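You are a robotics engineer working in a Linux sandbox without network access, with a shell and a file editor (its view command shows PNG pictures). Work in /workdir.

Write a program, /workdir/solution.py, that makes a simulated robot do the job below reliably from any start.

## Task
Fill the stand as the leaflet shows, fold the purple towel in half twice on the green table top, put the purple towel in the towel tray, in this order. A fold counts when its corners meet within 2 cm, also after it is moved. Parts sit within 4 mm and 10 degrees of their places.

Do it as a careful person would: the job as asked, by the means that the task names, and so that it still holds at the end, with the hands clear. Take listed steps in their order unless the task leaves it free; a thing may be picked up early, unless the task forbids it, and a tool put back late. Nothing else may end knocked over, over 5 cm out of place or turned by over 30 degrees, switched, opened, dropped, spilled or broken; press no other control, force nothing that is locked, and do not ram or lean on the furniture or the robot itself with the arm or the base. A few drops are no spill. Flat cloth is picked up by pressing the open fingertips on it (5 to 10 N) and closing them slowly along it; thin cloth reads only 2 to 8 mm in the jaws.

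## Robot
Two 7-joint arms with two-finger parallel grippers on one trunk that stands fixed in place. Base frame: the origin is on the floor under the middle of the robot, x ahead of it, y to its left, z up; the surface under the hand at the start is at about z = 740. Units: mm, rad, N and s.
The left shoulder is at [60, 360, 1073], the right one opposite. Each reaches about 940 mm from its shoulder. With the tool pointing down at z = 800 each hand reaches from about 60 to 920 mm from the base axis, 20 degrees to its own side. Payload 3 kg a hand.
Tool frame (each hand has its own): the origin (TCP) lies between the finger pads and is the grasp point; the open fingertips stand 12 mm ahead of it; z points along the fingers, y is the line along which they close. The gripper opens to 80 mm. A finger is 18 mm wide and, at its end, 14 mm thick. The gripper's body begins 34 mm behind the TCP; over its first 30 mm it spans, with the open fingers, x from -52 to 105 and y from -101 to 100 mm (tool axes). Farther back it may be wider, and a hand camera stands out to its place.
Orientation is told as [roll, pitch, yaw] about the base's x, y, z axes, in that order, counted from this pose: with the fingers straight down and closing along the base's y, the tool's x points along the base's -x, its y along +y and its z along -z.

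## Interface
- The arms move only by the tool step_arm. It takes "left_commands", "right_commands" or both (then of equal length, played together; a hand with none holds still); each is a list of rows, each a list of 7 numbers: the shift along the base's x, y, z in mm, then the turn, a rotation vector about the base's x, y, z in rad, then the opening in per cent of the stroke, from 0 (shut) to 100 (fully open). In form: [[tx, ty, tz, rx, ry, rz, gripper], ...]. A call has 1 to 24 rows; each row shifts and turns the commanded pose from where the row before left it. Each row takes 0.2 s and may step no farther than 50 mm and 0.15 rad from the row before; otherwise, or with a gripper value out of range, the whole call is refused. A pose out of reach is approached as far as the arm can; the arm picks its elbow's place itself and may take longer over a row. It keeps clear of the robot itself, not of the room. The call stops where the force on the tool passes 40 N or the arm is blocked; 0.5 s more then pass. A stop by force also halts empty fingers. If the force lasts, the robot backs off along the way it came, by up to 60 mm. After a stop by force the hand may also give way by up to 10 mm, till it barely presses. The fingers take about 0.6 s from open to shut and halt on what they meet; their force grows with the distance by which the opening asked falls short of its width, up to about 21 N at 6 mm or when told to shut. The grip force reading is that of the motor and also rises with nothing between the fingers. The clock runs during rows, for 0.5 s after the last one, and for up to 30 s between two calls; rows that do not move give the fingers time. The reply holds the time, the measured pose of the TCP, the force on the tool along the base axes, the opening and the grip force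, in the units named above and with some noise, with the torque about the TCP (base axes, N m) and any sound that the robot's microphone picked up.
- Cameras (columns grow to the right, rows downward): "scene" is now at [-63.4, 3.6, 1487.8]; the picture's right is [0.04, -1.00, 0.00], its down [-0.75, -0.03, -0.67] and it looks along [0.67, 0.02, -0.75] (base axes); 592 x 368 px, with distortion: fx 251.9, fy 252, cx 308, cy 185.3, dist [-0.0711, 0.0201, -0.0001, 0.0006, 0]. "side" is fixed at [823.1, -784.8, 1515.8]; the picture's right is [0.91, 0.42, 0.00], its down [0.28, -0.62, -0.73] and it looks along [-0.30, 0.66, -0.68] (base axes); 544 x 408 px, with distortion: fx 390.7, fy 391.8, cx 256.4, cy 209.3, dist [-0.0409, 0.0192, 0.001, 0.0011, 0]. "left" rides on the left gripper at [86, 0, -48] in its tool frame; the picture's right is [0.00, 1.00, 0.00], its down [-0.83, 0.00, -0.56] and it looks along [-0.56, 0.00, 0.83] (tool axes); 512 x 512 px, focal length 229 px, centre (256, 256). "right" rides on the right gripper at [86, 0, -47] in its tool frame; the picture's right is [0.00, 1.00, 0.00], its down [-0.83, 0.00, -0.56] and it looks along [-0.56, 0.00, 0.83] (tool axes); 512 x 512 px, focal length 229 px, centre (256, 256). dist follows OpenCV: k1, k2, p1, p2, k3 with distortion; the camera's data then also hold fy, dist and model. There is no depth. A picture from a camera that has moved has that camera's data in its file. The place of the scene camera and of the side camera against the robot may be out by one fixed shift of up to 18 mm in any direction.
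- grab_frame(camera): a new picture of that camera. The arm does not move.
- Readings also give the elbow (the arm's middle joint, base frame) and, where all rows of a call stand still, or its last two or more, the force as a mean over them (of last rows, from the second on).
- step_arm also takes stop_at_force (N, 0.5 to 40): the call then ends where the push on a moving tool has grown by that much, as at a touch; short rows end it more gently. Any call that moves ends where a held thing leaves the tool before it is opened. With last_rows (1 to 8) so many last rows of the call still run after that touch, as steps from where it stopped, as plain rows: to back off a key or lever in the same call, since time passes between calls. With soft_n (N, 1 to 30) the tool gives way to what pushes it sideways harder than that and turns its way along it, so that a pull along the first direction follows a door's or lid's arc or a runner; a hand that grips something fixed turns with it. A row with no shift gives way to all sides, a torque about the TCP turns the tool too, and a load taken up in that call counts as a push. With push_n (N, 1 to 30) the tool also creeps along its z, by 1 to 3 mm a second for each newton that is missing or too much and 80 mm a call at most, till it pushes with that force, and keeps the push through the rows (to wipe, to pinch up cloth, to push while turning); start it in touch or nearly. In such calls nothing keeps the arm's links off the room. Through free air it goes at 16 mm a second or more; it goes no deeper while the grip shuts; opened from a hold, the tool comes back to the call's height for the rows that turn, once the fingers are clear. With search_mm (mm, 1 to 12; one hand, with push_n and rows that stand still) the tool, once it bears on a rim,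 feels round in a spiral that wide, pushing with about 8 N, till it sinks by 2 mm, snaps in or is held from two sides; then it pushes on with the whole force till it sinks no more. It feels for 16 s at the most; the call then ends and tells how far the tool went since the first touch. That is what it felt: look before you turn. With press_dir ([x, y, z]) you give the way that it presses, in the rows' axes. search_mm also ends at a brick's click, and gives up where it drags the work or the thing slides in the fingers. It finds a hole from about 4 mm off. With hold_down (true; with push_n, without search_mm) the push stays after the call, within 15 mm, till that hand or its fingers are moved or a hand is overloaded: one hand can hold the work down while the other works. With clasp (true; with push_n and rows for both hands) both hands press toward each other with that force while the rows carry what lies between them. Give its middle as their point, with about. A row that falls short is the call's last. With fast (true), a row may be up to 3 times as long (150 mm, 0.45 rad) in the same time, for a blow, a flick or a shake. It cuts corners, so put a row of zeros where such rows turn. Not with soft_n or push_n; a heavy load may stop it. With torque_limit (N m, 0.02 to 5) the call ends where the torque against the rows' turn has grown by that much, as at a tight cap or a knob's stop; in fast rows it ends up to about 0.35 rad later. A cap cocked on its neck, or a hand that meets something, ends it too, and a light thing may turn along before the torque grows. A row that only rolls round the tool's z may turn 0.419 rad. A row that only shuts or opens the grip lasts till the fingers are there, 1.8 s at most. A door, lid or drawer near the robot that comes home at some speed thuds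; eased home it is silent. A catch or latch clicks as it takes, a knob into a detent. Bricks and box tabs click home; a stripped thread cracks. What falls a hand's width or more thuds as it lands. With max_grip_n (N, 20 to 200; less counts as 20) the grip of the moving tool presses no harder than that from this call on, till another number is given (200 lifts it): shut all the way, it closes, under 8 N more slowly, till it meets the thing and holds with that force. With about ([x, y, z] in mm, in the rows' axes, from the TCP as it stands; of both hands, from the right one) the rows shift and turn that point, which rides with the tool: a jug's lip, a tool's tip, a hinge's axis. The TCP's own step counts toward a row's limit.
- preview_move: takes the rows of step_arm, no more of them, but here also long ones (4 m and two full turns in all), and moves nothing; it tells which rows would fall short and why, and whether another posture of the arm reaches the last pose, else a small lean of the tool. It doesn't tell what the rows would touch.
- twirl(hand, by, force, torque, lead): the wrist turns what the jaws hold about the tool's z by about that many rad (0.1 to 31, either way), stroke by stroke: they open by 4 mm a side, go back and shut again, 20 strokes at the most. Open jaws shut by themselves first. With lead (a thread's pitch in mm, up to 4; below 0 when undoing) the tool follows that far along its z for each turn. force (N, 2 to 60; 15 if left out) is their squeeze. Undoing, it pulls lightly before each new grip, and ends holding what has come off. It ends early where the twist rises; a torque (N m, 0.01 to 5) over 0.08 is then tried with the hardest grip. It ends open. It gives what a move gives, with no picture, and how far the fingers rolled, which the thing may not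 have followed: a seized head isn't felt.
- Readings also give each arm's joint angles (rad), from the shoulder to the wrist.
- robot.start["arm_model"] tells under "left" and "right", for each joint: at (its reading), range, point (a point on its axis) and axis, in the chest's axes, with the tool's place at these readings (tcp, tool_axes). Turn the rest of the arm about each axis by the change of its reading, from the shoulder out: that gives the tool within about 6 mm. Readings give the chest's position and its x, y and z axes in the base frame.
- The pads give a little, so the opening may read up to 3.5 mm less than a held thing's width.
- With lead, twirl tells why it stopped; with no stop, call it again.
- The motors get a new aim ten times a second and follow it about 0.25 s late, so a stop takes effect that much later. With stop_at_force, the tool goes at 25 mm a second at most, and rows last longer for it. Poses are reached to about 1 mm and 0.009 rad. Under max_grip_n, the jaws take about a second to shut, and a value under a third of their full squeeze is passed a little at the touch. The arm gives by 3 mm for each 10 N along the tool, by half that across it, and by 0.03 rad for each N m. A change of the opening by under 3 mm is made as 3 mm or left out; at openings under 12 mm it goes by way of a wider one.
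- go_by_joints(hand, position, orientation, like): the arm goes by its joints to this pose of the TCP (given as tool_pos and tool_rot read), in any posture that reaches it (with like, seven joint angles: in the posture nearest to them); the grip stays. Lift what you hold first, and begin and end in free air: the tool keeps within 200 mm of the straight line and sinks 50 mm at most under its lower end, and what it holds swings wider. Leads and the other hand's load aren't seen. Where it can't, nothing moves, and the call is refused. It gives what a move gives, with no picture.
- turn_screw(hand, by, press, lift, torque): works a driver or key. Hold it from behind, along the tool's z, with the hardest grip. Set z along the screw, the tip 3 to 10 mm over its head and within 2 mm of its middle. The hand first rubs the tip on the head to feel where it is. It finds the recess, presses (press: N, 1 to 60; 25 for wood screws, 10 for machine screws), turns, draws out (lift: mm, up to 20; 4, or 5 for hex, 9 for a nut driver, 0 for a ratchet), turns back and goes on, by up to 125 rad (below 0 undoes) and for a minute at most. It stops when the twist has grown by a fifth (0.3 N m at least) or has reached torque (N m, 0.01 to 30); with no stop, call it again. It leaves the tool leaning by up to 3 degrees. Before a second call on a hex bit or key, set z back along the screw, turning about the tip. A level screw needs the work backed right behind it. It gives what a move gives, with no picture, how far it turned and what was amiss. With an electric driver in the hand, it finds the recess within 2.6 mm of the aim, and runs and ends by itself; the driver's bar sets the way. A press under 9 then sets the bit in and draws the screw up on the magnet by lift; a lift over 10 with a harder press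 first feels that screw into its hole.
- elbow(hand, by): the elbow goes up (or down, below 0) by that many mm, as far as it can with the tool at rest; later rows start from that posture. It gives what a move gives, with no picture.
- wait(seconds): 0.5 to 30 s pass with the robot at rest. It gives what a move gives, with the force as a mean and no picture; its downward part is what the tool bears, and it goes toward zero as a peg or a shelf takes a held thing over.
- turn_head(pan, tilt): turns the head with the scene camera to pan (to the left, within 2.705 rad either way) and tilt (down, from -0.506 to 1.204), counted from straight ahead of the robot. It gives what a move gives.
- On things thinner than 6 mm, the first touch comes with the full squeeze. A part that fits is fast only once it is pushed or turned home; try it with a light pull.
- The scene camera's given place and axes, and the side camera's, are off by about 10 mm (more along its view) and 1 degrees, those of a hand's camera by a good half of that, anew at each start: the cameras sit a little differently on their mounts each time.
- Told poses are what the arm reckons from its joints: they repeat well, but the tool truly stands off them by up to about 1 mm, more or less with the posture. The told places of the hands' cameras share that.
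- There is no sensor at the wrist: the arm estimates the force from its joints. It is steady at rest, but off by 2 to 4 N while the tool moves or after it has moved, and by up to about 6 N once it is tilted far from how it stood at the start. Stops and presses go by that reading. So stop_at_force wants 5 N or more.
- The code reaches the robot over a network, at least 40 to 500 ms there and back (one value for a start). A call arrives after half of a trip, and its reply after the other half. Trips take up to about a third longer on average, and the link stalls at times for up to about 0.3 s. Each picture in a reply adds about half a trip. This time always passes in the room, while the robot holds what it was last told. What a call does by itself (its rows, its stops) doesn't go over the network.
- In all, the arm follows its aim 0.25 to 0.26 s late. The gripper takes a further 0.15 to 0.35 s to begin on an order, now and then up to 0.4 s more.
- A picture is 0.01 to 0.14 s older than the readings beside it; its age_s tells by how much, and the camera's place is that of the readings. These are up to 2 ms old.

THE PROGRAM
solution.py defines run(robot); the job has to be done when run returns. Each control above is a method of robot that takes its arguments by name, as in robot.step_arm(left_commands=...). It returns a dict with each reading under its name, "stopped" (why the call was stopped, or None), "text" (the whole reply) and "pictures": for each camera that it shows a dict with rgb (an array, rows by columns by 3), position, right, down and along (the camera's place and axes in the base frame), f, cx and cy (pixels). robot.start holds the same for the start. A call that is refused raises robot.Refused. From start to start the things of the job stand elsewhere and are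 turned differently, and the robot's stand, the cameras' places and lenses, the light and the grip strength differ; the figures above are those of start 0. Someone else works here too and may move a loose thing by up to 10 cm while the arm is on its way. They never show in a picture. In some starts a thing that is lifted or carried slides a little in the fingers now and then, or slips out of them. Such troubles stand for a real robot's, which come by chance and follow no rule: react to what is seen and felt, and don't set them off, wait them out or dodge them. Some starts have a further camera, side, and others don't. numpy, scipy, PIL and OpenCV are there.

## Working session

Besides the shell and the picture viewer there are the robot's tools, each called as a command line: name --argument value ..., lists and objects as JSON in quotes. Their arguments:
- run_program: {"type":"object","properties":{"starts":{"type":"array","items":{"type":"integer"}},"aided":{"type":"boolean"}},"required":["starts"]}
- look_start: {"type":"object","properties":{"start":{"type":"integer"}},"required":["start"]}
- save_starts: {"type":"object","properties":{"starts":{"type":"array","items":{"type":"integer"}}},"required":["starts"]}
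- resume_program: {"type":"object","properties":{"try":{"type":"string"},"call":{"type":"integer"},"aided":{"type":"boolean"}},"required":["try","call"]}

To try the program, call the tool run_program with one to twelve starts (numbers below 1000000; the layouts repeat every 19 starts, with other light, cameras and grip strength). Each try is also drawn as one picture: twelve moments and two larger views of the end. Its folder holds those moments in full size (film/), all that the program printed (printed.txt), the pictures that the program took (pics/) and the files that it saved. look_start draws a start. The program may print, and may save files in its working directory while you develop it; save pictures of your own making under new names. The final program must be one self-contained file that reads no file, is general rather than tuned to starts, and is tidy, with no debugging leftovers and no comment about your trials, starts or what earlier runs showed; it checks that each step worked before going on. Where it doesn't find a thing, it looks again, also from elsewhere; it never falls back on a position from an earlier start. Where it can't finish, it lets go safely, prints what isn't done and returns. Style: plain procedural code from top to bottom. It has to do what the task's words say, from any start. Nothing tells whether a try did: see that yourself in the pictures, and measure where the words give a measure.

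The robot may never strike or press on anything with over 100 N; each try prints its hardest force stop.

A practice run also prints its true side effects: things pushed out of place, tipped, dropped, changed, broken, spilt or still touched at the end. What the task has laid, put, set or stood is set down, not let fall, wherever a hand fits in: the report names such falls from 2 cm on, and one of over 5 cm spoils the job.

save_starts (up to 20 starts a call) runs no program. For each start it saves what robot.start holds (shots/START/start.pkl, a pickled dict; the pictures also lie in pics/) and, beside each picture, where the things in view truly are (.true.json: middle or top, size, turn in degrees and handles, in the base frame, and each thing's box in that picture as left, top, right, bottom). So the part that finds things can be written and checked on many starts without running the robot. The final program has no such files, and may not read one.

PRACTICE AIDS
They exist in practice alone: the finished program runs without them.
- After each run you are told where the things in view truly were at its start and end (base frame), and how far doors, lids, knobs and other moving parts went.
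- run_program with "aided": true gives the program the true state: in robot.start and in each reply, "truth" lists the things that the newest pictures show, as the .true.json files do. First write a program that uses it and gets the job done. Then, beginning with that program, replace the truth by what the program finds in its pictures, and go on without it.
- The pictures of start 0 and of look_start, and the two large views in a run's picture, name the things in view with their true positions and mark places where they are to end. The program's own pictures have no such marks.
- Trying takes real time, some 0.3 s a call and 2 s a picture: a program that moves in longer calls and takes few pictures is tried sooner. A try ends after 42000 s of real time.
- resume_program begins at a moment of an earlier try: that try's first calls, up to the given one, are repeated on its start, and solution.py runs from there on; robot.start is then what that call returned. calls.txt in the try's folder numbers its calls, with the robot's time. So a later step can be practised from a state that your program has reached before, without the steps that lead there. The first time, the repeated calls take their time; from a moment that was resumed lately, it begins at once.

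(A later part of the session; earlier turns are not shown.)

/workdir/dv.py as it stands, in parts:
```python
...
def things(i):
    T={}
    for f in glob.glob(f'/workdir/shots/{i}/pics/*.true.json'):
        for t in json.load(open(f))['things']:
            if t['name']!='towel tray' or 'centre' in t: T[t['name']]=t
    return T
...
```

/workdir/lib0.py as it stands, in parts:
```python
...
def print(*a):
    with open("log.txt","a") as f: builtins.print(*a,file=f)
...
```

```bash
cd /workdir && cat src/p3_stand.py
```

```text
# ---------------------------------------------------------------- the table and what is on it

SURVEYS = (((380, 330), (560, 210)), ((340, 480), (480, 300), (640, 200)), ((420, 220), (600, 400)))


def survey(bot, spots):
    """Pictures of the whole table, from both hands."""
    views = []
    for x, y in spots:
        travel(bot, {hand: pose_at((x, y * SIDE[hand]), 1130, 0.0, 0.15) for hand in HANDS}, opening=STROKE)
        views += [look(bot, hand) for hand in HANDS]
    return views


def find_table(views):
    """The lowest and highest x and y of the green top."""
    xs, ys = np.arange(100, 1100, 8), np.arange(-1000, 1000, 8)
    spots = at_height(lattice(xs, ys), TABLE)
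    green = np.any([colours_at(view, spots) == GREEN for view in views], axis=0).reshape(len(xs), len(ys))
    green = cv2.morphologyEx(green.astype(np.uint8), cv2.MORPH_OPEN, np.ones((5, 5), np.uint8))
    top = spots[largest_patch(green).ravel(), :2]
    return np.percentile(top, [0.1, 99.9], axis=0) if len(top) else None


def largest_patch(mask):
    count, labels, stats, _ = cv2.connectedComponentsWithStats(mask.astype(np.uint8))
    return labels == 1 + np.argmax(stats[1:, cv2.CC_STAT_AREA]) if count > 1 else labels > 0


def inside(spots, place, half_x, half_y):
    """Which spots lie in a rectangle about the place."""
    return np.all(np.abs(turned(spots - place[:2], -place[2])) < (half_x, half_y), axis=-1)


def table_spots(scene, spacing, margin=0.0):
    (x0, y0), (x1, y1) = scene.table
    return lattice(np.arange(x0 + margin, x1 - margin, spacing), np.arange(y0 + margin, y1 - margin, spacing))


def open_spots(scene, spacing, margin=0.0):
    """Spots of the table off the stand, the tray and the leaflet."""
    spots = table_spots(scene, spacing, margin)
    behind_edge = placed([150, 0], scene.leaflet.place)
    return spots[~(inside(spots, scene.stand.place, 64 + margin, 98 + margin)
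                   | inside(spots, scene.tray.place, 110 + margin, 150 + margin)
                   | inside(spots, np.r_[behind_edge, scene.leaflet.place[2]], 150 + margin, 210 + margin))]


def find_furnishings(scene, views):
    """Note where the table, the stand, the tray and the leaflet are; tells whether all were seen."""
    scene.table = find_table(views)
    if scene.table is None:
        return False
    spots = table_spots(scene, 10)
    for thing, least, size in ((scene.tray, 0.75, (130, 170)), (scene.stand, 0.7, (70, 100)),
                               (scene.leaflet, 0.7, (0, 0))):
        thing.place, score = find(views, thing.look, spots, 10)
        if score < least:
            return False
        spots = spots[~inside(spots, thing.place, *size)]
    return True


def find_loose_parts(scene, views):
    """Note roughly where the parts are that aren't in the stand yet."""
    for view in views:
        points = table_points(view)
        view.colour[np.any((points < scene.table[0] + 12) | (points > scene.table[1] - 12), axis=-1)] = 0
        for thing in (scene.leaflet, scene.tray):
            hull = placed(thing.hull, thing.place)
            pixels = project(view, hull[(hull - view.origin) @ view.axes[2] > 50])
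            if len(pixels):
                cv2.fillConvexPoly(view.colour, cv2.convexHull(pixels.astype(np.int32)), 0)
    spots = open_spots(scene, 6, 10)
    for part in scene.parts:
        if not part.seated:
            place, score = find(views, part.hint, spots, 6)
            part.place, part.lift = place if score > 0.1 else None, 0.0
    spots = at_height(open_spots(scene, 12), TABLE + 20)
    colours = np.array([colours_at(view, spots) for view in views])
    scene.towel = spots[2 * np.sum(colours == PURPLE, axis=0) > np.count_nonzero(colours, axis=0)]


def obstacles(scene, *without):
    """Points on the things that a hand has to keep clear of, and on the wall behind the table."""
    wall = lattice([scene.table[1, 0]], np.arange(-700, 701, 40), TABLE + np.arange(20, 341, 40))
    hulls = [(thing, thing.hull) for thing in (scene.stand, scene.tray, scene.leaflet)]
    hulls += [(part, part.stance.hull + [0, 0, part.lift]) for part in scene.parts]
    return np.vstack([wall] + [placed(hull, thing.place) for thing, hull in hulls
                               if thing.place is not None and not any(thing is other for other in without)])


def clearance(pose, gap, points):
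    """The least distance of the hand from the points; below 0 where they meet."""
    local = (points - pose[:3]) @ tool_axes(pose)
    local[:, 1] = np.abs(local[:, 1])
    boxes = np.array([[(-9, gap / 2, -6), (9, gap / 2 + 16, 12)], [(-11, gap / 2, -34), (11, gap / 2 + 25, -6)],
                      [(-26, -103, -110), (26, 103, -34)], [(-54, -19, -100), (110, 19, -42)],
                      [(-46, -98, -156), (46, 98, -100)], [(-70, -70, -280), (70, 70, -150)]])
    beyond = np.maximum(boxes[:, :1] - local, local - boxes[:, 1:])
    return (np.linalg.norm(np.maximum(beyond, 0), axis=2) + np.minimum(beyond.max(axis=2), 0)).min(initial=np.inf)


def can_take(hand, pose):
    """Whether the pose lies within the hand's reach and the turn of its wrist."""
    return reach_margin(hand, pose) > 0 and abs(pose[3] - middle_yaw(hand, pose)) < 2.6


def calibration_poses(scene, hand, thing, distance):
    """Free poses from which the hand's camera sees the thing in many ways."""
    target, points = at_height(thing.place[:2], STAND_TOP), obstacles(scene)
    poses = []
    for turn, pitch, nearer in ((1.7, 0.4, 0.92), (0.8, 0.0, 1.0), (0.0, 0.55, 0.83), (-0.8, 0.0, 1.0),
                                (-1.6, 0.55, 0.72), (-2.3, 0.1, 1.0)):
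        yaw = middle_yaw(hand, target) + SIDE[hand] * turn
        tries = [viewpoint(target, yaw, pitch * share, distance * (1 + (nearer - 1) * share))
                 for share in (1.0, 0.6, 0.3)]
        poses += [pose for pose in tries if can_take(hand, pose) and clearance(pose, STROKE, points) > 35
                  and pose[2] > TRAVEL - 10][:1]
    return poses


def calibrate_cameras(bot, scene):
    """Calibrate the left camera on the stand and the right one on the tray."""
    targets = {"left": (scene.stand, 240), "right": (scene.tray, 340)}
    poses = {hand: calibration_poses(scene, hand, *target) for hand, target in targets.items()}
    views = {hand: [] for hand in targets}
    while any(poses.values()):
        goals = {hand: poses[hand].pop() for hand in poses if poses[hand]}
        travel(bot, goals, level=TABLE + 190)
        for hand in goals:
            views[hand].append(look(bot, hand))
    return all([calibrate(bot, views[hand], thing) for hand, (thing, _) in targets.items()])


def look_round(bot, scene):
    """Find everything on the table and calibrate the cameras."""
    for spots in SURVEYS:
        views = survey(bot, spots)
        if find_furnishings(scene, views):
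            if calibrate_cameras(bot, scene):
                views = [correct_view(view, bot.mount_error[view.hand]) for view in views]
                scene.table = find_table(views)
                scene.leaflet.place = find(views, LEAFLET.look, spots_round(scene.leaflet.place, 30, 5), 5)[0]
                find_loose_parts(scene, views)
                return
    raise Unfinished("the stand, the tray and the leaflet were not all found")


# ---------------------------------------------------------------- filling the stand

SEAT_DEPTH = STAND_FLOOR - TABLE
CARRY_LIFT = 96.0
LEANS = (0.0, 0.14, -0.14, 0.28, -0.28, 0.52, -0.52)
VIEW_TURNS = np.array([0, 0.6, -0.6, 1.2, -1.2, 2, -2, 3])


def seat_of(scene, part):
    return np.r_[placed(part.seat, scene.stand.place), scene.stand.place[2]]


def note_place(scene, thing, place):
    """Note a thing's new place; the parts in the stand go with it."""
    thing.place = place
    for part in scene.parts:
        if part.seated:
            part.place = seat_of(scene, part)


def follow_furnishings(scene, views):
    """Note where the views show that the tray or the stand has been moved."""
    views = [SimpleNamespace(**{**vars(view), "colour": view.colour * (view.colour != PURPLE)}) for view in views]
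    for thing in (scene.tray, scene.stand):
        still_there = likeness(views, thing.look, thing.place[None, :2], thing.place[2])[0]
        if still_there < 0.7:
            place, score = find(views, thing.look, spots_round(thing.place, 120, 10), 10)
            if score > max(0.75, still_there + 0.2):
                note_place(scene, thing, place)


def is_round(part):
    return len(part.stance.look.turns) == 1


def rate_holds(place, turns, grip, gap, points):
    """The poses of the hand with this grip on a part at the place, turned in these ways, the best first.

    A grip is the hand's turn against the part, its lean, its offset and its height over the table.
    """
    grip_turn, lean, offset, height = grip
    points = points[np.linalg.norm(points[:, :2] - place[:2], axis=1) < 330]
    holds = []
    for turn in turns:
        yaw = wrist_yaw("left", place, place[2] + turn + grip_turn)
        pose = pose_at(place[:2] + offset * heading(yaw), TABLE + height, yaw, lean)
        if can_take("left", pose) and can_take("left", raised(pose, CARRY_LIFT)):
            room = clearance(pose, gap, points)
            worth = min(room, 8) + 0.2 * min(room, 20) - 0.5 * abs(yaw - middle_yaw("left", pose))
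            if room > 2:
                holds.append(SimpleNamespace(worth=worth, pose=pose, place=place + [0, 0, turn]))
    return sorted(holds, key=lambda hold: -hold.worth)


def free_spot(scene, part):
    """An open place in easy reach of the left hand, turned so that the part is easy to take there.

    Places where a part was set down before come last.
    """
    spots = open_spots(scene, 20, 60)
    spots = spots[np.abs(np.linalg.norm(spots - shoulder("left")[:2], axis=1) - 480) < 140]
    points = np.vstack([obstacles(scene, part)[::3], scene.towel])[:, :2]
    room = np.linalg.norm(spots[:, None] - points, axis=2).min(axis=1)
    uses = np.sum(np.linalg.norm(spots[:, None] - scene.used_spots, axis=2) < 70, axis=1)
    spot = spots[np.argmax(np.minimum(room, 150) - 50 * uses - 0.05 * np.linalg.norm(spots - part.place[:2], axis=1))]
    return np.r_[spot, middle_yaw("left", spot) - part.stance.holds[0][0]]


def plan_moves(scene, part, aim, holds):
    """Ways to "seat" the part, or to "tip" or "shift" it onto a free spot, the best first."""
    stance, any_turn = part.stance, ALL_ROUND[::2]
    at_pick = np.vstack([obstacles(scene, part), scene.towel[:0] if aim == "shift" else scene.towel])
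    at_goal = obstacles(scene, part, scene.stand) if aim == "seat" else np.vstack([at_pick, scene.towel])
    goal = seat_of(scene, part) if aim == "seat" else free_spot(scene, part)
    goal_turns = (any_turn if is_round(part) or aim == "tip" else
                  (0.0, np.pi) if aim == "seat" else np.linspace(-1.3, 1.3, 9))
    plans = []
    for (turn, offset, width), lean in product(holds, stance.tipping[:1] if aim == "tip" else LEANS):
        height = stance.grip_height + 3 * abs(np.sin(lean))
        grip = (turn, lean, offset, height)
        goal_grip = ((turn, stance.tipping[1], 0.0, stance.tipping[2]) if aim == "tip" else
                     (turn, lean, offset, height + SEAT_DEPTH * (aim == "seat")))
        picks = rate_holds(part.place, any_turn if is_round(part) else (0.0,), (turn, lean, offset, height + part.lift),
                           min(width + 24, STROKE), at_pick)
        puts = rate_holds(goal, goal_turns, goal_grip, min(width + 8, STROKE), at_goal) if picks else []
        plans += [SimpleNamespace(part=part, aim=aim, pick=picks[0].pose, put=put.pose, place=put.place, grip=grip,
                                  width=width, worth=picks[0].worth + put.worth - 12 * abs(lean) - 0.1 * abs(offset))
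                  for put in (puts[::2] if aim == "tip" else puts[:1])]
    return sorted(plans, key=lambda plan: -plan.worth)


def neighbours(scene, part, within):
    """The other loose parts that are near this one."""
    return [other for other in scene.parts if other is not part and not other.seated and other.place is not None
            and np.linalg.norm(other.place[:2] - part.place[:2]) < within]


def choose_move(bot, scene, part):
    """The best move that the arm can follow: toward the part's seat, or else one that makes room for that."""
    stance = part.stance
    tipping_holds = stance.holds[:2 if part.name == "soap" else 1]
    options = [(part, "tip", tipping_holds) if stance.tipping else (part, "seat", stance.holds),
               (part, "shift", stance.holds),
               *((other, "shift", other.stance.holds) for other in neighbours(scene, part, 95)),
               (part, "shift", stance.tight_holds)]
    for option in options:
        for plan in plan_moves(scene, *option)[:12]:
            over_pick, over_put = raised(plan.pick, CARRY_LIFT), raised(plan.put, CARRY_LIFT)
            if can_follow(bot, {"left": [over_pick, plan.pick, over_pick, over_put, plan.put]}):
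                return plan
    raise Unfinished(f"the {part.name} is out of reach")


def camera_over(target, pose, height):
    """The pose shifted so that the camera is this high straight above the target."""
    return np.r_[target + [0, 0, height] - tool_axes(pose) @ CAMERA_IN_TOOL, pose[3:]]


def look_from(bot, scene, hand, poses):
    """A picture from the first of the poses that fits; None if none does."""
    points = obstacles(scene)
    poses = [pose for pose in poses if can_take(hand, pose) and clearance(pose, STROKE, points) > 15]
    return look(bot, hand) if poses and travel(bot, {hand: poses[0]}, opening=STROKE) else None


def look_down(bot, scene, hand, target, yaws):
    """A picture from straight above the target, with the first of the yaws that fits; None if none does."""
    poses = [camera_over(target, pose_at(target, 0, wrist_yaw(hand, target, yaw), pitch), 135)
             for pitch in (0.0, 0.3) for yaw in yaws]
    return look_from(bot, scene, hand, [at_level(pose, max(pose[2], TRAVEL - 25)) for pose in poses])


def measure_part(view, part, reach=45):
    """Note how and exactly where the part is, near where it was last seen; tells whether it is there."""
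    fits = []
    for stance in part.stances[:1] if part.seated else part.stances:
        place, score = find([view], stance.look, spots_round(part.place, reach, 3), 3, part.lift)
        agree = 0.4 * (score > 0.86)
        if stance.edges:
            place, _, agree = fit_edges(view, stance.edges, place, part.lift)
        if score > 0.68 and agree > 0.35:
            fits.append((score + agree / 3, stance, place))
    if fits:
        _, part.stance, part.place = max(fits, key=lambda fit: fit[0])
    return bool(fits)


def inspect_part(bot, scene, part, reach=45):
    """Look at the part from straight above and measure it and its neighbours; tells whether it is there."""
    for _ in range(2):
        target = at_height(part.place[:2], TABLE + part.stances[0].height + part.lift)
        view = look_down(bot, scene, "left", target, tool_pose(bot, "left")[3] + VIEW_TURNS)
        if not (view and measure_part(view, part, reach)):
            return False
        if np.linalg.norm(part.place[:2] - target[:2]) < 15:
            break
    for other in () if part.seated else neighbours(scene, part, 110):
        measure_part(view, other, 18)
    return True


def find_mouth(bot, scene, beaker):
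    """Look at both ends of the lying beaker and note the darker one as its top."""
    shades = []
    for yaw in beaker.place[2] + np.array([0, np.pi]):
        end = at_height(beaker.place[:2] + 37 * heading(yaw), TABLE + beaker.lift + 25)
        yaws = yaw + np.pi + np.array([1, -1, 0, 1.4, -1.4])
        view = look_down(bot, scene, "left", end + np.r_[105 * heading(yaw), 0], yaws)
        disc = end + turned(lattice([0], [-9, 0, 9], [-3, 4, 11]), yaw)
        shades.append(np.median(sample(view, view.tone[..., 2], disc)) if view else np.nan)
    ahead, behind = np.nan_to_num(shades, nan=-0.45)
    beaker.place[2] += np.pi * (behind < ahead)


def found_on_stand(bot, scene, part):
    """Look for the part on top of the stand and in its hollows."""
    for lift in (STAND_TOP - TABLE, SEAT_DEPTH + 3):
        part.place, part.lift = scene.stand.place, lift
        if inspect_part(bot, scene, part, 96) and inside(part.place[:2], scene.stand.place, 64, 98):
            return True
    part.place, part.lift = None, 0.0
    return False


def locate_part(bot, scene, part):
    """Find the part anew and measure it."""
    for spots in ((), *SURVEYS):
        if spots:
            views = survey(bot, spots)
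            follow_furnishings(scene, views)
            find_loose_parts(scene, views)
            park(bot, ["right"])
        if part.place is not None and inspect_part(bot, scene, part) or spots and found_on_stand(bot, scene, part):
            if part.name == "beaker" and part.stance.tipping:
                find_mouth(bot, scene, part)
            return
    raise Unfinished(f"the {part.name} was not found")


def settle(bot, hand, pose):
    """Bring the hand to the pose as exactly as it goes."""
    for _ in range(2):
        if not arrived(bot, hand, pose, 0.7):
            move(bot, {hand: pose})


def has_part(bot, plan):
    """Whether the fingers are shut on the part; after a stop they are given time to close."""
    if bot.opening["left"]:
        return False
    if bot.reply["stopped"]:
        set_fingers(bot, ["left"], [0])
    return abs(finger_gap(bot, "left") - plan.width + 1.5) < 5


def let_go(bot, plan):
    set_fingers(bot, ["left"], [min(plan.width + 8, STROKE)] * 2)
    pose = tool_pose(bot, "left")
    move(bot, {"left": at_level(pose, max(pose[2], TRAVEL))}, step=30)


def pick_part(bot, plan):
    """Take the part, if it still is where it was measured, and lift it."""
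    part = plan.part
    above = at_level(plan.pick, TABLE + part.lift + part.stance.height + 25)
    if not travel(bot, {"left": above}, opening=min(plan.width + 24, STROKE)):
        return False
    scores = likeness([look(bot, "left")], part.stance.look, spots_round(part.place, 21, 3), part.place[2], part.lift)
    if scores[len(scores) // 2] < max(0.4, 0.7 * scores.max()):
        return False
    if move(bot, {"left": plan.pick}, stop_at_force=9):
        settle(bot, "left", plan.pick)
    if tool_pose(bot, "left")[2] < plan.pick[2] + (14 if part.lift else 3):
        set_fingers(bot, ["left"], [min(plan.width + 4, STROKE), 0], max_grip_n=20)
    if has_part(bot, plan):
        move(bot, {"left": raised(plan.pick, CARRY_LIFT)}, step=30)
        part.lift = 0.0
    if has_part(bot, plan):
        return True
    let_go(bot, plan)
    return False


def measure_stand(bot, scene, pose):
    """Look at the stand with the hand turned and raised as in the pose; tells whether it is there."""
    over = at_level(camera_over(at_height(scene.stand.place[:2], STAND_TOP), pose, 0), pose[2])
    over[:2] -= 45 * heading(pose[3])
    points = obstacles(scene)
    for share in (1.0, 0.7, 0.4, 0.0):
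        goal = pose + share * (over - pose)
        if can_take("left", goal) and clearance(goal, STROKE, points) > 10:
            break
    move(bot, {"left": goal}, step=30)
    view = look(bot, "left")
    for reach in (0, 130):
        place = find([view], STAND.look, spots_round(scene.stand.place, reach, 8), 8)[0] if reach else scene.stand.place
        place, _, agree = fit_edges(view, STAND.edges, place)
        if agree > 0.25:
            note_place(scene, scene.stand, place)
            return True
    return False


def insert_part(bot, scene, plan):
    """Carry the held part to its seat and set it in; tells whether it went down into it."""
    planned_for = scene.stand.place
    if not (measure_stand(bot, scene, raised(plan.put, CARRY_LIFT - SEAT_DEPTH)) and has_part(bot, plan)):
        return False
    home = plan.put + [0, 0, 0, near_angle(scene.stand.place[2] - planned_for[2], 0.0), 0, 0]
    home[:2] = placed(turned(plan.put[:2] - planned_for[:2], -planned_for[2]), scene.stand.place)
    over_rim = raised(home, STAND_TOP - STAND_FLOOR + 17)
    move(bot, {"left": [raised(home, CARRY_LIFT - SEAT_DEPTH), over_rim]}, step=25)
    if not has_part(bot, plan):
        return False
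    settle(bot, "left", over_rim)
    move(bot, {"left": raised(home, -1)}, step=4, stop_at_force=6)
    if has_part(bot, plan) and tool_pose(bot, "left")[2] > home[2] + 4:
        send(bot, {"left": [[0.0] * 7] * 4}, push_n=7, search_mm=5)
    return tool_pose(bot, "left")[2] < home[2] + 11


def set_down(bot, plan, pose):
    """Carry the held part to the pose on the table and leave it there."""
    now = tool_pose(bot, "left")
    level = max(now[2], pose[2] + CARRY_LIFT)
    if move(bot, {"left": [at_level(now, level), at_level(pose, level), raised(pose, 25)]}, step=25):
        move(bot, {"left": raised(pose, -5)}, step=5, stop_at_force=6)
    let_go(bot, plan)


def sits_in_stand(bot, scene, part):
    """Look whether the part sits in its place; before a second look the stand is measured anew."""
    for again in (False, True):
        if again:
            measure_stand(bot, scene, at_level(tool_pose(bot, "left"), TABLE + 150))
        part.place, part.stance, part.seated, part.lift = seat_of(scene, part), part.stances[0], True, SEAT_DEPTH
        if inspect_part(bot, scene, part) and np.linalg.norm(part.place[:2] - seat_of(scene, part)[:2]) < 4:
            return True
    part.place, part.seated, part.lift = None, False, 0.0
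    return False


def seat_part(bot, scene, part):
    """Put one part in its place in the stand and see that it sits there."""
    for _ in range(20):
        locate_part(bot, scene, part)
        plan = choose_move(bot, scene, part)
        if not pick_part(bot, plan):
            continue
        if plan.aim != "seat":
            set_down(bot, plan, plan.put)
            plan.part.place, scene.used_spots = plan.place, np.vstack([scene.used_spots, plan.place[:2]])
        elif insert_part(bot, scene, plan):
            let_go(bot, plan)
            if sits_in_stand(bot, scene, part):
                return
        elif has_part(bot, plan):
            aside = rate_holds(free_spot(scene, part), ALL_ROUND, plan.grip, plan.width + 8, obstacles(scene, part))
            set_down(bot, plan, aside[0].pose if aside else plan.pick)
            part.place = aside[0].place if aside else part.place
        else:
            let_go(bot, plan)
            part.place = None
    raise Unfinished(f"the {part.name} is not in the stand")


def fill_stand(bot, scene):
    """Seat the parts in their order; those seated before are looked at once more."""
    park(bot, ["right"])
    for part in scene.parts:
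        if not (part.seated and sits_in_stand(bot, scene, part)):
            seat_part(bot, scene, part)
```

```bash
cd /workdir && cat src/p1_move.py src/p9_run.py
```

```text
"""Fill the guest stand, fold the purple towel twice and lay it in the towel tray.

Lengths are in mm and angles in rad, in the robot's base frame. A tool pose is
[x, y, z, yaw, pitch, roll]; the place of a thing on the table is [x, y, yaw].
"""
from contextlib import suppress
from itertools import permutations, product
from types import SimpleNamespace

import cv2
import numpy as np
from scipy.ndimage import binary_dilation, binary_fill_holes, gaussian_filter1d, map_coordinates, minimum_filter1d
from scipy.optimize import least_squares
from scipy.spatial.distance import pdist
from scipy.spatial.transform import Rotation

TABLE = 740.0
HANDS = ("left", "right")
SIDE = {"left": 1, "right": -1}
OTHER = {"left": "right", "right": "left"}
TOOL_DOWN = np.diag([-1.0, 1.0, -1.0])
CAMERA_IN_TOOL = np.array([86.0, 0.0, -48.0])
STROKE = 80.0
TRAVEL = TABLE + 135
TIME_LIMIT = 2500.0


class Unfinished(Exception):
    """A step could not be done."""


# ---------------------------------------------------------------- geometry

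def unit(vector):
    return vector / max(np.linalg.norm(vector), 1e-9)


def heading(angle):
    return np.array([np.cos(angle), np.sin(angle)])


def bearing(vector):
    return float(np.arctan2(vector[1], vector[0]))


def near_angle(angle, reference, period=2 * np.pi):
    """The angle, shifted by whole periods to lie nearest to the reference."""
    return reference + (angle - reference + period / 2) % period - period / 2


def turned(points, yaw):
    """Points (2-D or 3-D) turned about the vertical."""
    points = np.array(points, float)
    cos, sin = np.cos(yaw), np.sin(yaw)
    points[..., :2] = points[..., :2] @ np.array([[cos, sin], [-sin, cos]])
    return points


def placed(points, place):
    """Points of a thing's own frame, in the base frame when it stands at the place."""
    points = turned(points, place[2])
    points[..., :2] += place[:2]
    return points


def at_height(points, z):
    points = np.asarray(points, float)
    return np.concatenate([points, np.full(points.shape[:-1] + (1,), z)], axis=-1)


def lattice(*axes):
    return np.stack(np.meshgrid(*axes, indexing="ij"), axis=-1).reshape(-1, len(axes)).astype(float)


def pose_at(xy, z, yaw, pitch=0.0, roll=0.0):
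    return np.array([xy[0], xy[1], z, yaw, pitch, roll], float)


def raised(pose, by):
    return pose + np.array([0, 0, by, 0, 0, 0])


def shifted(pose, by):
    return pose + np.r_[by, 0, 0, 0, 0]


def at_level(pose, z):
    return raised(pose, z - pose[2])


def tool_axes(pose):
    return Rotation.from_euler("xyz", pose[[5, 4, 3]]).as_matrix() @ TOOL_DOWN


# ---------------------------------------------------------------- the arms

def shoulder(hand):
    return np.array([60.0, 360.0 * SIDE[hand], 1073.0])


def middle_yaw(hand, xy):
    """The tool's yaw with the last joint in the middle of its range."""
    return bearing(xy[:2] - shoulder(hand)[:2]) - SIDE[hand] * np.pi / 4


def wrist_yaw(hand, xy, yaw):
    return near_angle(yaw, middle_yaw(hand, xy))


def reach_margin(hand, pose):
    """How far the wrist is from being stretched out or folded up; below 0 is out of reach."""
    along = tool_axes(pose)[:, 2]
    back = shoulder(hand) - (pose[:3] - 207 * along)
    distance = np.hypot(back @ along, np.linalg.norm(back - (back @ along) * along) - 88)
    return min(712 - distance, distance - 215)


def tool_pose(bot, hand):
    roll, pitch, yaw = bot.reply[hand + "_tool_rot"]
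    last_joint = bot.reply[hand + "_joint angles"][6]
    position = np.array(bot.reply[hand + "_tool_pos"], float)
    expected = middle_yaw(hand, position) + SIDE[hand] * (last_joint + np.pi / 4)
    return np.r_[position, near_angle(yaw, expected), pitch, roll]


def finger_gap(bot, hand):
    return bot.reply[hand + "_finger_gap"]


def rows_along(start, poses, openings):
    """The rows of step_arm that lead from the start through the poses."""
    rows = []
    for pose, opening in zip(poses, openings):
        turn = Rotation.from_matrix(tool_axes(pose) @ tool_axes(start).T).as_rotvec()
        rows.append([float(v) for v in (*(pose[:3] - start[:3]), *turn, 100 * opening / STROKE)])
        start = pose
    return rows


def send(bot, rows, **options):
    """Play each hand's rows; tells whether all of them ran."""
    count = len(next(iter(rows.values())))
    for hand in rows:
        bot.opening[hand] = rows[hand][-1][6] * STROKE / 100
    for first in range(0, count, 24):
        commands = {hand + "_commands": rows[hand][first:first + 24] for hand in rows}
        bot.reply = bot.robot.step_arm(**commands, **options)
        if bot.reply["stopped"] or "out of reach" in bot.reply["text"]:
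            return False
    return True


def move(bot, ways, step=45.0, opening=None, **options):
    """Lead each hand in `ways` through its pose or poses, starting and ending gently."""
    ways = {hand: np.vstack([tool_pose(bot, hand), way]) for hand, way in ways.items()}
    legs = np.max([np.maximum(np.linalg.norm(np.diff(way[:, :3], axis=0), axis=1) / step,
                              np.linalg.norm(np.diff(way[:, 3:], axis=0), axis=1) / 0.125)
                   for way in ways.values()], axis=0)
    marks = np.r_[0, np.cumsum(legs + 1e-6)]
    if marks[-1] > 2.1:
        speeds = np.r_[0.35, 0.7, np.ones(int(np.ceil(marks[-1] - 2.1))), 0.7, 0.35]
    else:
        speeds = np.ones(int(np.ceil(marks[-1])))
    times = np.cumsum(speeds) / speeds.sum() * marks[-1]
    rows = {}
    for hand, way in ways.items():
        poses = np.array([np.interp(times, marks, column) for column in way.T]).T
        gap = bot.opening[hand] if opening is None else opening
        rows[hand] = rows_along(way[0], poses, [gap] * len(poses))
    return send(bot, rows, **options)


def set_fingers(bot, hands, openings, shift=(0.0, 0.0), **options):
    """Give the fingers these openings row by row, while the hands shift by so much in each."""
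    rows = [[*map(float, shift), 0.0, 0.0, 0.0, 0.0, 100 * float(opening) / STROKE] for opening in openings]
    return send(bot, {hand: rows for hand in hands}, **options)


def arrived(bot, hand, pose, within=4.0):
    now = tool_pose(bot, hand)
    return np.linalg.norm(now[:3] - pose[:3]) < within and np.abs(now[3:] - pose[3:]).max() < 0.05


def can_follow(bot, ways):
    """Asks the robot whether the hands can go through their poses from where they are."""
    commands = {}
    for hand, way in ways.items():
        way = np.vstack([tool_pose(bot, hand), way])
        poses = [a + (b - a) * share for a, b in zip(way, way[1:]) for share in (0.34, 0.67, 1.0)]
        commands[hand + "_commands"] = rows_along(way[0], poses, [bot.opening[hand]] * len(poses))
    try:
        return "fall short" not in bot.robot.preview_move(**commands)["text"]
    except bot.robot.Refused:
        return False


def rest_pose(hand):
    return pose_at((360, 540 * SIDE[hand]), 1090, 0.0)


def unwind_arm(bot, hand):
    """If the shoulder has wound up or the wrist has turned over, bring the empty hand back into its first posture."""
    joints, now = bot.reply[hand + "_joint angles"], tool_pose(bot, hand)
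    if abs(joints[0]) > 1.3 or joints[5] < -0.3 or abs(joints[4]) > 2.5:
        move(bot, {hand: np.r_[min(now[0], 400), now[1], max(now[2], TABLE + 280), now[3:]]})
        with suppress(bot.robot.Refused):
            bot.reply = bot.robot.go_by_joints(hand=hand, position=rest_pose(hand)[:3].tolist(), orientation=[0.0] * 3,
                                               like=list(bot.robot.start[hand + "_joint angles"]))


def travel(bot, goals, level=TRAVEL, opening=None):
    """Take empty hands up, across and down to their goals; a hand in the other's way goes first."""
    for hand in goals if len(goals) == 2 else ():
        if SIDE[hand] * (tool_pose(bot, hand)[1] - goals[OTHER[hand]][1]) < 200:
            travel(bot, {hand: at_level(goals[hand], max(goals[hand][2], level))}, level, opening)
    ways = {}
    for hand, goal in goals.items():
        now = tool_pose(bot, hand)
        ways[hand] = [at_level(now, max(now[2], level)), at_level(goal, max(goal[2], level)), goal]
    move(bot, ways, opening=opening)
    for hand, goal in goals.items():
        if not arrived(bot, hand, goal):
            unwind_arm(bot, hand)
            move(bot, {hand: ways[hand][1:]})
    return all(arrived(bot, hand, goal) for hand, goal in goals.items())


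def park(bot, hands):
    """Take empty hands out of the way."""
    goals = {hand: rest_pose(hand) for hand in hands if not arrived(bot, hand, rest_pose(hand))}
    if goals:
        travel(bot, goals)


# ---------------------------------------------------------------- the job

def begin(robot):
    bot = SimpleNamespace(robot=robot, reply=robot.start, opening={hand: STROKE for hand in HANDS},
                          table_tone={}, mount_error={hand: np.zeros(6) for hand in HANDS})
    scene = SimpleNamespace(table=None, stand=STAND, tray=TRAY, leaflet=LEAFLET, parts=leaflet_parts(),
                            used_spots=np.zeros((0, 2)), towel=np.zeros((0, 3)), loose_corner=np.zeros(2),
                            flipper=None, thin_grip=False)
    for part in scene.parts:
        part.place, part.stance, part.seated, part.lift = None, part.stances[0], False, 0.0
    return bot, scene


def run(robot):
    bot, scene = begin(robot)
    steps = [(look_round, "finding the things"), (fill_stand, "filling the stand"),
             (fold_and_stow, "folding the towel and putting it in the tray"), (fill_stand, "a last look at the stand")]
    try:
        while steps:
            steps[0][0](bot, scene)
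            steps.pop(0)
    except (Unfinished, robot.Refused) as trouble:
        print(f"Stopped: {trouble}. Not done: {'; '.join(name for _, name in steps)}.")
        give_up_hold(bot)
    park(bot, HANDS)
```

```bash
cd /workdir && cat off.py && ls runs | awk -F_ '{print $1}' | uniq -c | tail -30 && ls runs/053_start233 runs/053_start233/pics runs/053_start224 && ls shots | head -60
```

```text
import sys,time,glob
exec(''.join(open(f).read() for f in sorted(glob.glob('/workdir/src/p[0-9]*.py'))))
from dv import things,runpics,tile,pickle
np.set_printoptions(precision=1,suppress=True,linewidth=170)
NAMES={'beaker':'guest beaker','shampoo':'small shampoo bottle','bath foam':'small bath foam bottle','lotion':'small lotion bottle','soap':'guest soap'}
def new():
    return begin(SimpleNamespace(start={'left_finger_gap':80,'right_finger_gap':80}))
def views_of(bot,P):
    V=[]
    for v in P:
        h=v['hand']
        if 'reply' in v: bot.reply=v['reply']
        else:
            p=v['pic']; r,d,a=(np.array(p[k]) for k in ('right','down','along')); A=np.c_[-.83*d-.56*a,r,-.56*d+.83*a]
            bot.reply={h+'_finger_gap':v.get('gap',80),h+'_tool_pos':p['position']-A@CAMERA_IN_TOOL,h+'_tool_rot':Rotation.from_matrix(A@TOOL_DOWN).as_euler('xyz'),h+'_joint angles':[0]*7}
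        if v.get('mount') is not None: bot.mount_error[v['hand']]=v['mount']
        V.append(read_picture(bot,v['hand'],v['pic']))
    return V
def labelimg(v):
    C={GREEN:(60,110,60),WHITE:(255,255,255),WOOD:(140,90,40),PINK:(255,150,170),PURPLE:(140,0,200),ORANGE:(255,70,0),YELLOW:(255,255,0),BLUE:(0,60,255),GREY:(90,90,90)}
    im=np.zeros(v.colour.shape+(3,),np.uint8)
    for k,c in C.items(): im[v.colour==k]=c
    return im
def tplace(t): return np.r_[t['centre'][:2],np.radians(t['yaw'])]
def true_scene(i):
    bot,scene=new(); T=things(i); c=np.array(T['green table top']['top'][:2])
    scene.table=np.array([c-[360,690],c+[360,690]]); scene.stand.place=tplace(T['guest stand'])
    scene.tray.place=tplace(T['towel tray']) if 'towel tray' in T and 'centre' in T['towel tray'] else np.array([600,-450,-1.57])
    if 'guest stand leaflet' in T:
        p=tplace(T['guest stand leaflet']); p[2]+=np.pi/2; p[:2]-=96*heading(p[2]); scene.leaflet.place=p
    else: scene.leaflet.place=np.array([scene.stand.place[0]+150,scene.stand.place[1]-100,0])
    for p in scene.parts: p.place=tplace(T[NAMES[p.name]])
    return bot,scene
      1 023
      1 024
      1 025
      1 026
      1 027
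      1 028
      8 029
      1 030
      1 031
      1 032
      1 033
     12 034
      2 035
      1 036
      1 037
      1 038
      1 039
      1 040
      1 041
      1 042
      1 043
      1 044
      1 045
     12 047
      4 048
     12 049
     12 050
     12 051
      4 052
     10 053
runs/053_start224:
calls.txt
film
film.png
pics
printed.txt
solution.py

runs/053_start233:
calls.txt
film
film.png
pics
printed.txt
solution.py

runs/053_start233/pics:
000_left.json
000_left.png
000_right.json
000_right.png
000_scene.json
000_scene.png
000_side.json
000_side.png
002_left.json
002_left.png
003_right.json
003_right.png
006_left.json
006_left.png
007_right.json
007_right.png
011_left.json
011_left.png
012_right.json
012_right.png
014_left.json
014_left.png
016_right.json
016_right.png
018_left.json
018_left.png
019_right.json
019_right.png
022_left.json
022_left.png
023_right.json
023_right.png
025_left.json
025_left.png
026_right.json
026_right.png
029_left.json
029_left.png
030_right.json
030_right.png
036_left.json
036_left.png
039_left.json
039_left.png
043_left.json
043_left.png
0
1
10
100
101
102
103
104
105
106
107
108
109
11
110
111
112
113
114
115
116
117
118
119
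12
13
14
15
16
17
18
2
3
4
5
6
7
8
9
```

```bash
cd /workdir && cat meas.py; nproc; free -g; for f in runs/053_start233/*.txt runs/053_start233/*.json; do echo "== $f"; head -c 2500 $f; done
```

```text
import numpy as np
from scipy.spatial.distance import pdist
def turned(p,a): c,s=np.cos(a),np.sin(a); return np.array([c*p[0]-s*p[1],s*p[0]+c*p[1]])
SEATS=[(0,63.5),(-43,-6.5),(0,-6.5),(43,-6.5),(0,-65.3)]
def meas(n,stand,parts,soapyaw,C,tray,mid):
    a=np.radians(stand[2]); e=[round(float(np.linalg.norm(np.array(p)-stand[:2]-turned(s,a))),1) for p,s in zip(parts,SEATS)]
    C=np.array(C,float); loc=np.array([turned(c[:2]-tray[:2],-np.radians(tray[2])) for c in C])
    print(n,'parts',e,'soap turn',(soapyaw-stand[2]+90)%180-90,'corners',round(pdist(C[:,:2]).max(),1),'in tray frame',np.abs(loc).max(0).round(),'middle',turned(np.array(mid)-tray[:2],-np.radians(tray[2])).round())
if __name__=='__main__':
  A=np.array
  meas(224,A([606,352,-102]),[(669,339),(609,395),(600,354),(591,311),(544,364)],79,[[752,-597],[761,-596],[760,-598],[749,-599]],A([613,-576,-72]),(632,-577))
  meas(225,A([574,473,146]),[(538,421),(613,454),(577,478),(542,501),(610,528)],-34,[[729,-566],[745,-565],[739,-564],[736,-551]],A([613,-491,-94]),(625,-505))
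  meas(226,A([606,298,-165]),[(622,236),(645,315),(604,305),(562,294),(589,362)],15,[[419,-354],[433,-354],[433,-354],[422,-347]],A([544,-424,-99]),(540,-406))
  meas(227,A([626,273,-102]),[(688,261),(628,317),(621,274),(611,233),(563,285)],-101,[[796,-565],[808,-573],[804,-578],[796,-569]],A([698,-479,-104]),(709,-487))
  meas(228,A([621,357,-34]),[(656,412),(582,375),(619,352),(655,328),(587,302)],146,[[784,-456],[798,-453],[793,-449],[785,-446]],A([656,-424,-77]),(665,-433))
  meas(229,A([527,442,-114]),[(585,417),(539,484),(522,444),(504,406),(467,468)],-114,[[345,-170],[340,-164],[338,-167],[355,-173]],A([429,-271,-113]),(427,-264))
  meas(230,A([626,392,35]),[(590,443),(596,361),(631,386),(666,411),(663,341)],35,[[681,-644],[696,-648],[690,-647],[692,-635]],A([603,-534,-117]),(604,-551))
  meas(231,A([636,405,-123]),[(690,372),(654,445),(630,408),(608,372),(580,441)],58,[[455,-450],[440,-444],[438,-450],[449,-453]],A([562,-380,-84]),(559,-396))
  meas(232,A([578,378,-13]),[(590,441),(534,382),(575,373),(618,362),(563,315)],167,[[717,-623],[728,-626],[728,-620],[720,-616]],A([618,-536,-106]),(617,-554))
2
               total        used        free      shared  buff/cache   available
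Mem:               3           0           3           0           0           3
Swap:              0           0           0
== runs/053_start233/calls.txt
1 2.3 s step_arm
2 2.6 s grab_frame
3 3.1 s grab_frame
4 5.5 s step_arm
5 5.8 s grab_frame
6 6.2 s grab_frame
7 19.2 s step_arm
8 20.6 s step_arm
9 20.8 s grab_frame
10 21.2 s grab_frame
11 24.2 s step_arm
12 24.4 s grab_frame
13 24.8 s grab_frame
14 28.0 s step_arm
15 28.2 s grab_frame
16 28.6 s grab_frame
17 31.8 s step_arm
18 32.1 s grab_frame
19 32.6 s grab_frame
20 35.8 s step_arm
21 36.0 s grab_frame
22 36.5 s grab_frame
23 39.6 s step_arm
24 39.9 s grab_frame
25 40.3 s grab_frame
26 46.2 s step_arm
27 51.8 s step_arm
28 55.2 s step_arm
29 55.5 s grab_frame
30 56.8 s step_arm
31 57.1 s grab_frame
32 63.0 s step_arm
33 66.3 s step_arm
34 66.6 s grab_frame
35 71.0 s step_arm
== runs/053_start233/printed.txt
Stopped: the beaker is out of reach. Not done: filling the stand; folding the towel and putting it in the tray; a last look at the stand.
== runs/053_start233/*.jsonhead: cannot open 'runs/053_start233/*.json' for reading: No such file or directory
```

```bash
cd /workdir && cat dv.py; ls runs/051_start212 runs/051_start212/pics | head -40; ls shots/5 shots/5/pics; python3 - <<'E'
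from off import *
for i in range(19):
    T=things(i)
    l=T.get('guest stand leaflet'); s=T['guest stand']
    print(i,l and (l['centre'],l['yaw'],l.get('size')), 'stand',s['centre'][:2],'table',T['green table top']['top'][:2])
E
```

```text
import numpy as np, cv2, pickle, json, glob
from scipy.spatial.transform import Rotation as Rot
def proj(p,X):
    d=np.asarray(X,float)-p['position']; z=d@p['along']; x=d@p['right']/z; y=d@p['down']/z
    if 'dist' in p:
        k1,k2,p1,p2,k3=p['dist']; r2=x*x+y*y; s=1+k1*r2+k2*r2*r2+k3*r2**3
        x,y=x*s+2*p1*x*y+p2*(r2+2*x*x), y*s+p1*(r2+2*y*y)+2*p2*x*y
    return np.stack([p['f']*x+p['cx'],p.get('fy',p['f'])*y+p['cy']],-1)
def ortho(p,c,yaw,z,w,h,res,off=0):
    u,v=np.meshgrid((np.arange(int(w/res))+.5)*res-w/2,h/2-(np.arange(int(h/res))+.5)*res)
    X=np.stack([c[0]+u*np.cos(yaw)-v*np.sin(yaw),c[1]+u*np.sin(yaw)+v*np.cos(yaw),u*0+z],-1)
    m=(proj(p,X)+off).astype(np.float32)
    return cv2.remap(p['rgb'],m[...,0],m[...,1],cv2.INTER_CUBIC)
def things(i):
    T={}
    for f in glob.glob(f'/workdir/shots/{i}/pics/*.true.json'):
        for t in json.load(open(f))['things']:
            if t['name']!='towel tray' or 'centre' in t: T[t['name']]=t
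    return T
def tile(ims,cols,out):
    H=max(i.shape[0] for i in ims); W=max(i.shape[1] for i in ims)
    ims=[np.pad(i,((0,H-i.shape[0]),(0,W-i.shape[1]),(0,0))) for i in ims]
    while len(ims)%cols: ims.append(ims[0]*0)
    cv2.imwrite(out,np.vstack([np.hstack(ims[r:r+cols]) for r in range(0,len(ims),cols)])[:,:,::-1])
def runpics(i,run='007'): return pickle.load(open(f'/workdir/runs/{run}_start{i}/pics.pkl','rb'))
runs/051_start212:
calls.txt
film
film.png
log.txt
pics
pics.pkl
printed.txt
solution.py

runs/051_start212/pics:
000_left.json
000_left.png
000_right.json
000_right.png
000_scene.json
000_scene.png
000_side.json
000_side.png
002_left.json
002_left.png
003_right.json
003_right.png
006_left.json
006_left.png
007_right.json
007_right.png
011_left.json
011_left.png
012_right.json
012_right.png
014_left.json
014_left.png
015_right.json
015_right.png
018_left.json
018_left.png
019_right.json
019_right.png
021_left.json
shots/5:
pics
start.pkl

shots/5/pics:
000_left.json
000_left.png
000_left.true.json
000_right.json
000_right.png
000_right.true.json
000_scene.json
000_scene.png
000_scene.true.json
000_side.json
000_side.png
000_side.true.json
0 ([883.0, 141.0, 873.0], -81.0, [420.0, 193.0, 265.0]) stand [621.0, 357.0] table [715.0, -100.0]
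1 ([805.0, 355.0, 873.0], -85.0, [420.0, 193.0, 265.0]) stand [527.0, 441.0] table [565.0, 0.0]
2 None stand [627.0, 390.0] table [715.0, -100.0]
3 None stand [636.0, 405.0] table [665.0, 0.0]
4 ([878.0, 249.0, 873.0], -94.0, [420.0, 193.0, 265.0]) stand [578.0, 378.0] table [665.0, -100.0]
5 None stand [643.0, 361.0] table [765.0, -100.0]
6 None stand [654.0, 565.0] table [715.0, 50.0]
7 ([826.0, 183.0, 873.0], -90.0, [420.0, 193.0, 265.0]) stand [486.0, 325.0] table [615.0, -100.0]
8 ([900.0, 245.0, 873.0], -96.0, [420.0, 193.0, 265.0]) stand [643.0, 337.0] table [665.0, -100.0]
9 ([849.0, 197.0, 873.0], -90.0, [420.0, 193.0, 265.0]) stand [543.0, 373.0] table [665.0, -50.0]
10 ([718.0, 426.0, 873.0], -87.0, [420.0, 193.0, 265.0]) stand [473.0, 354.0] table [565.0, 0.0]
11 ([757.0, 350.0, 873.0], -90.0, [420.0, 193.0, 265.0]) stand [526.0, 491.0] table [565.0, 0.0]
12 None stand [561.0, 299.0] table [715.0, -150.0]
13 None stand [540.0, 385.0] table [615.0, -150.0]
14 ([916.0, 295.0, 873.0], -90.0, [420.0, 193.0, 265.0]) stand [663.0, 394.0] table [665.0, 0.0]
15 ([838.0, 179.0, 873.0], -94.0, [420.0, 193.0, 265.0]) stand [602.0, 351.0] table [665.0, -150.0]
16 None stand [574.0, 473.0] table [665.0, -50.0]
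17 ([859.0, 264.0, 873.0], -86.0, [420.0, 193.0, 265.0]) stand [606.0, 298.0] table [665.0, -100.0]
18 ([907.0, 183.0, 873.0], -94.0, [420.0, 193.0, 265.0]) stand [626.0, 273.0] table [715.0, -100.0]
```

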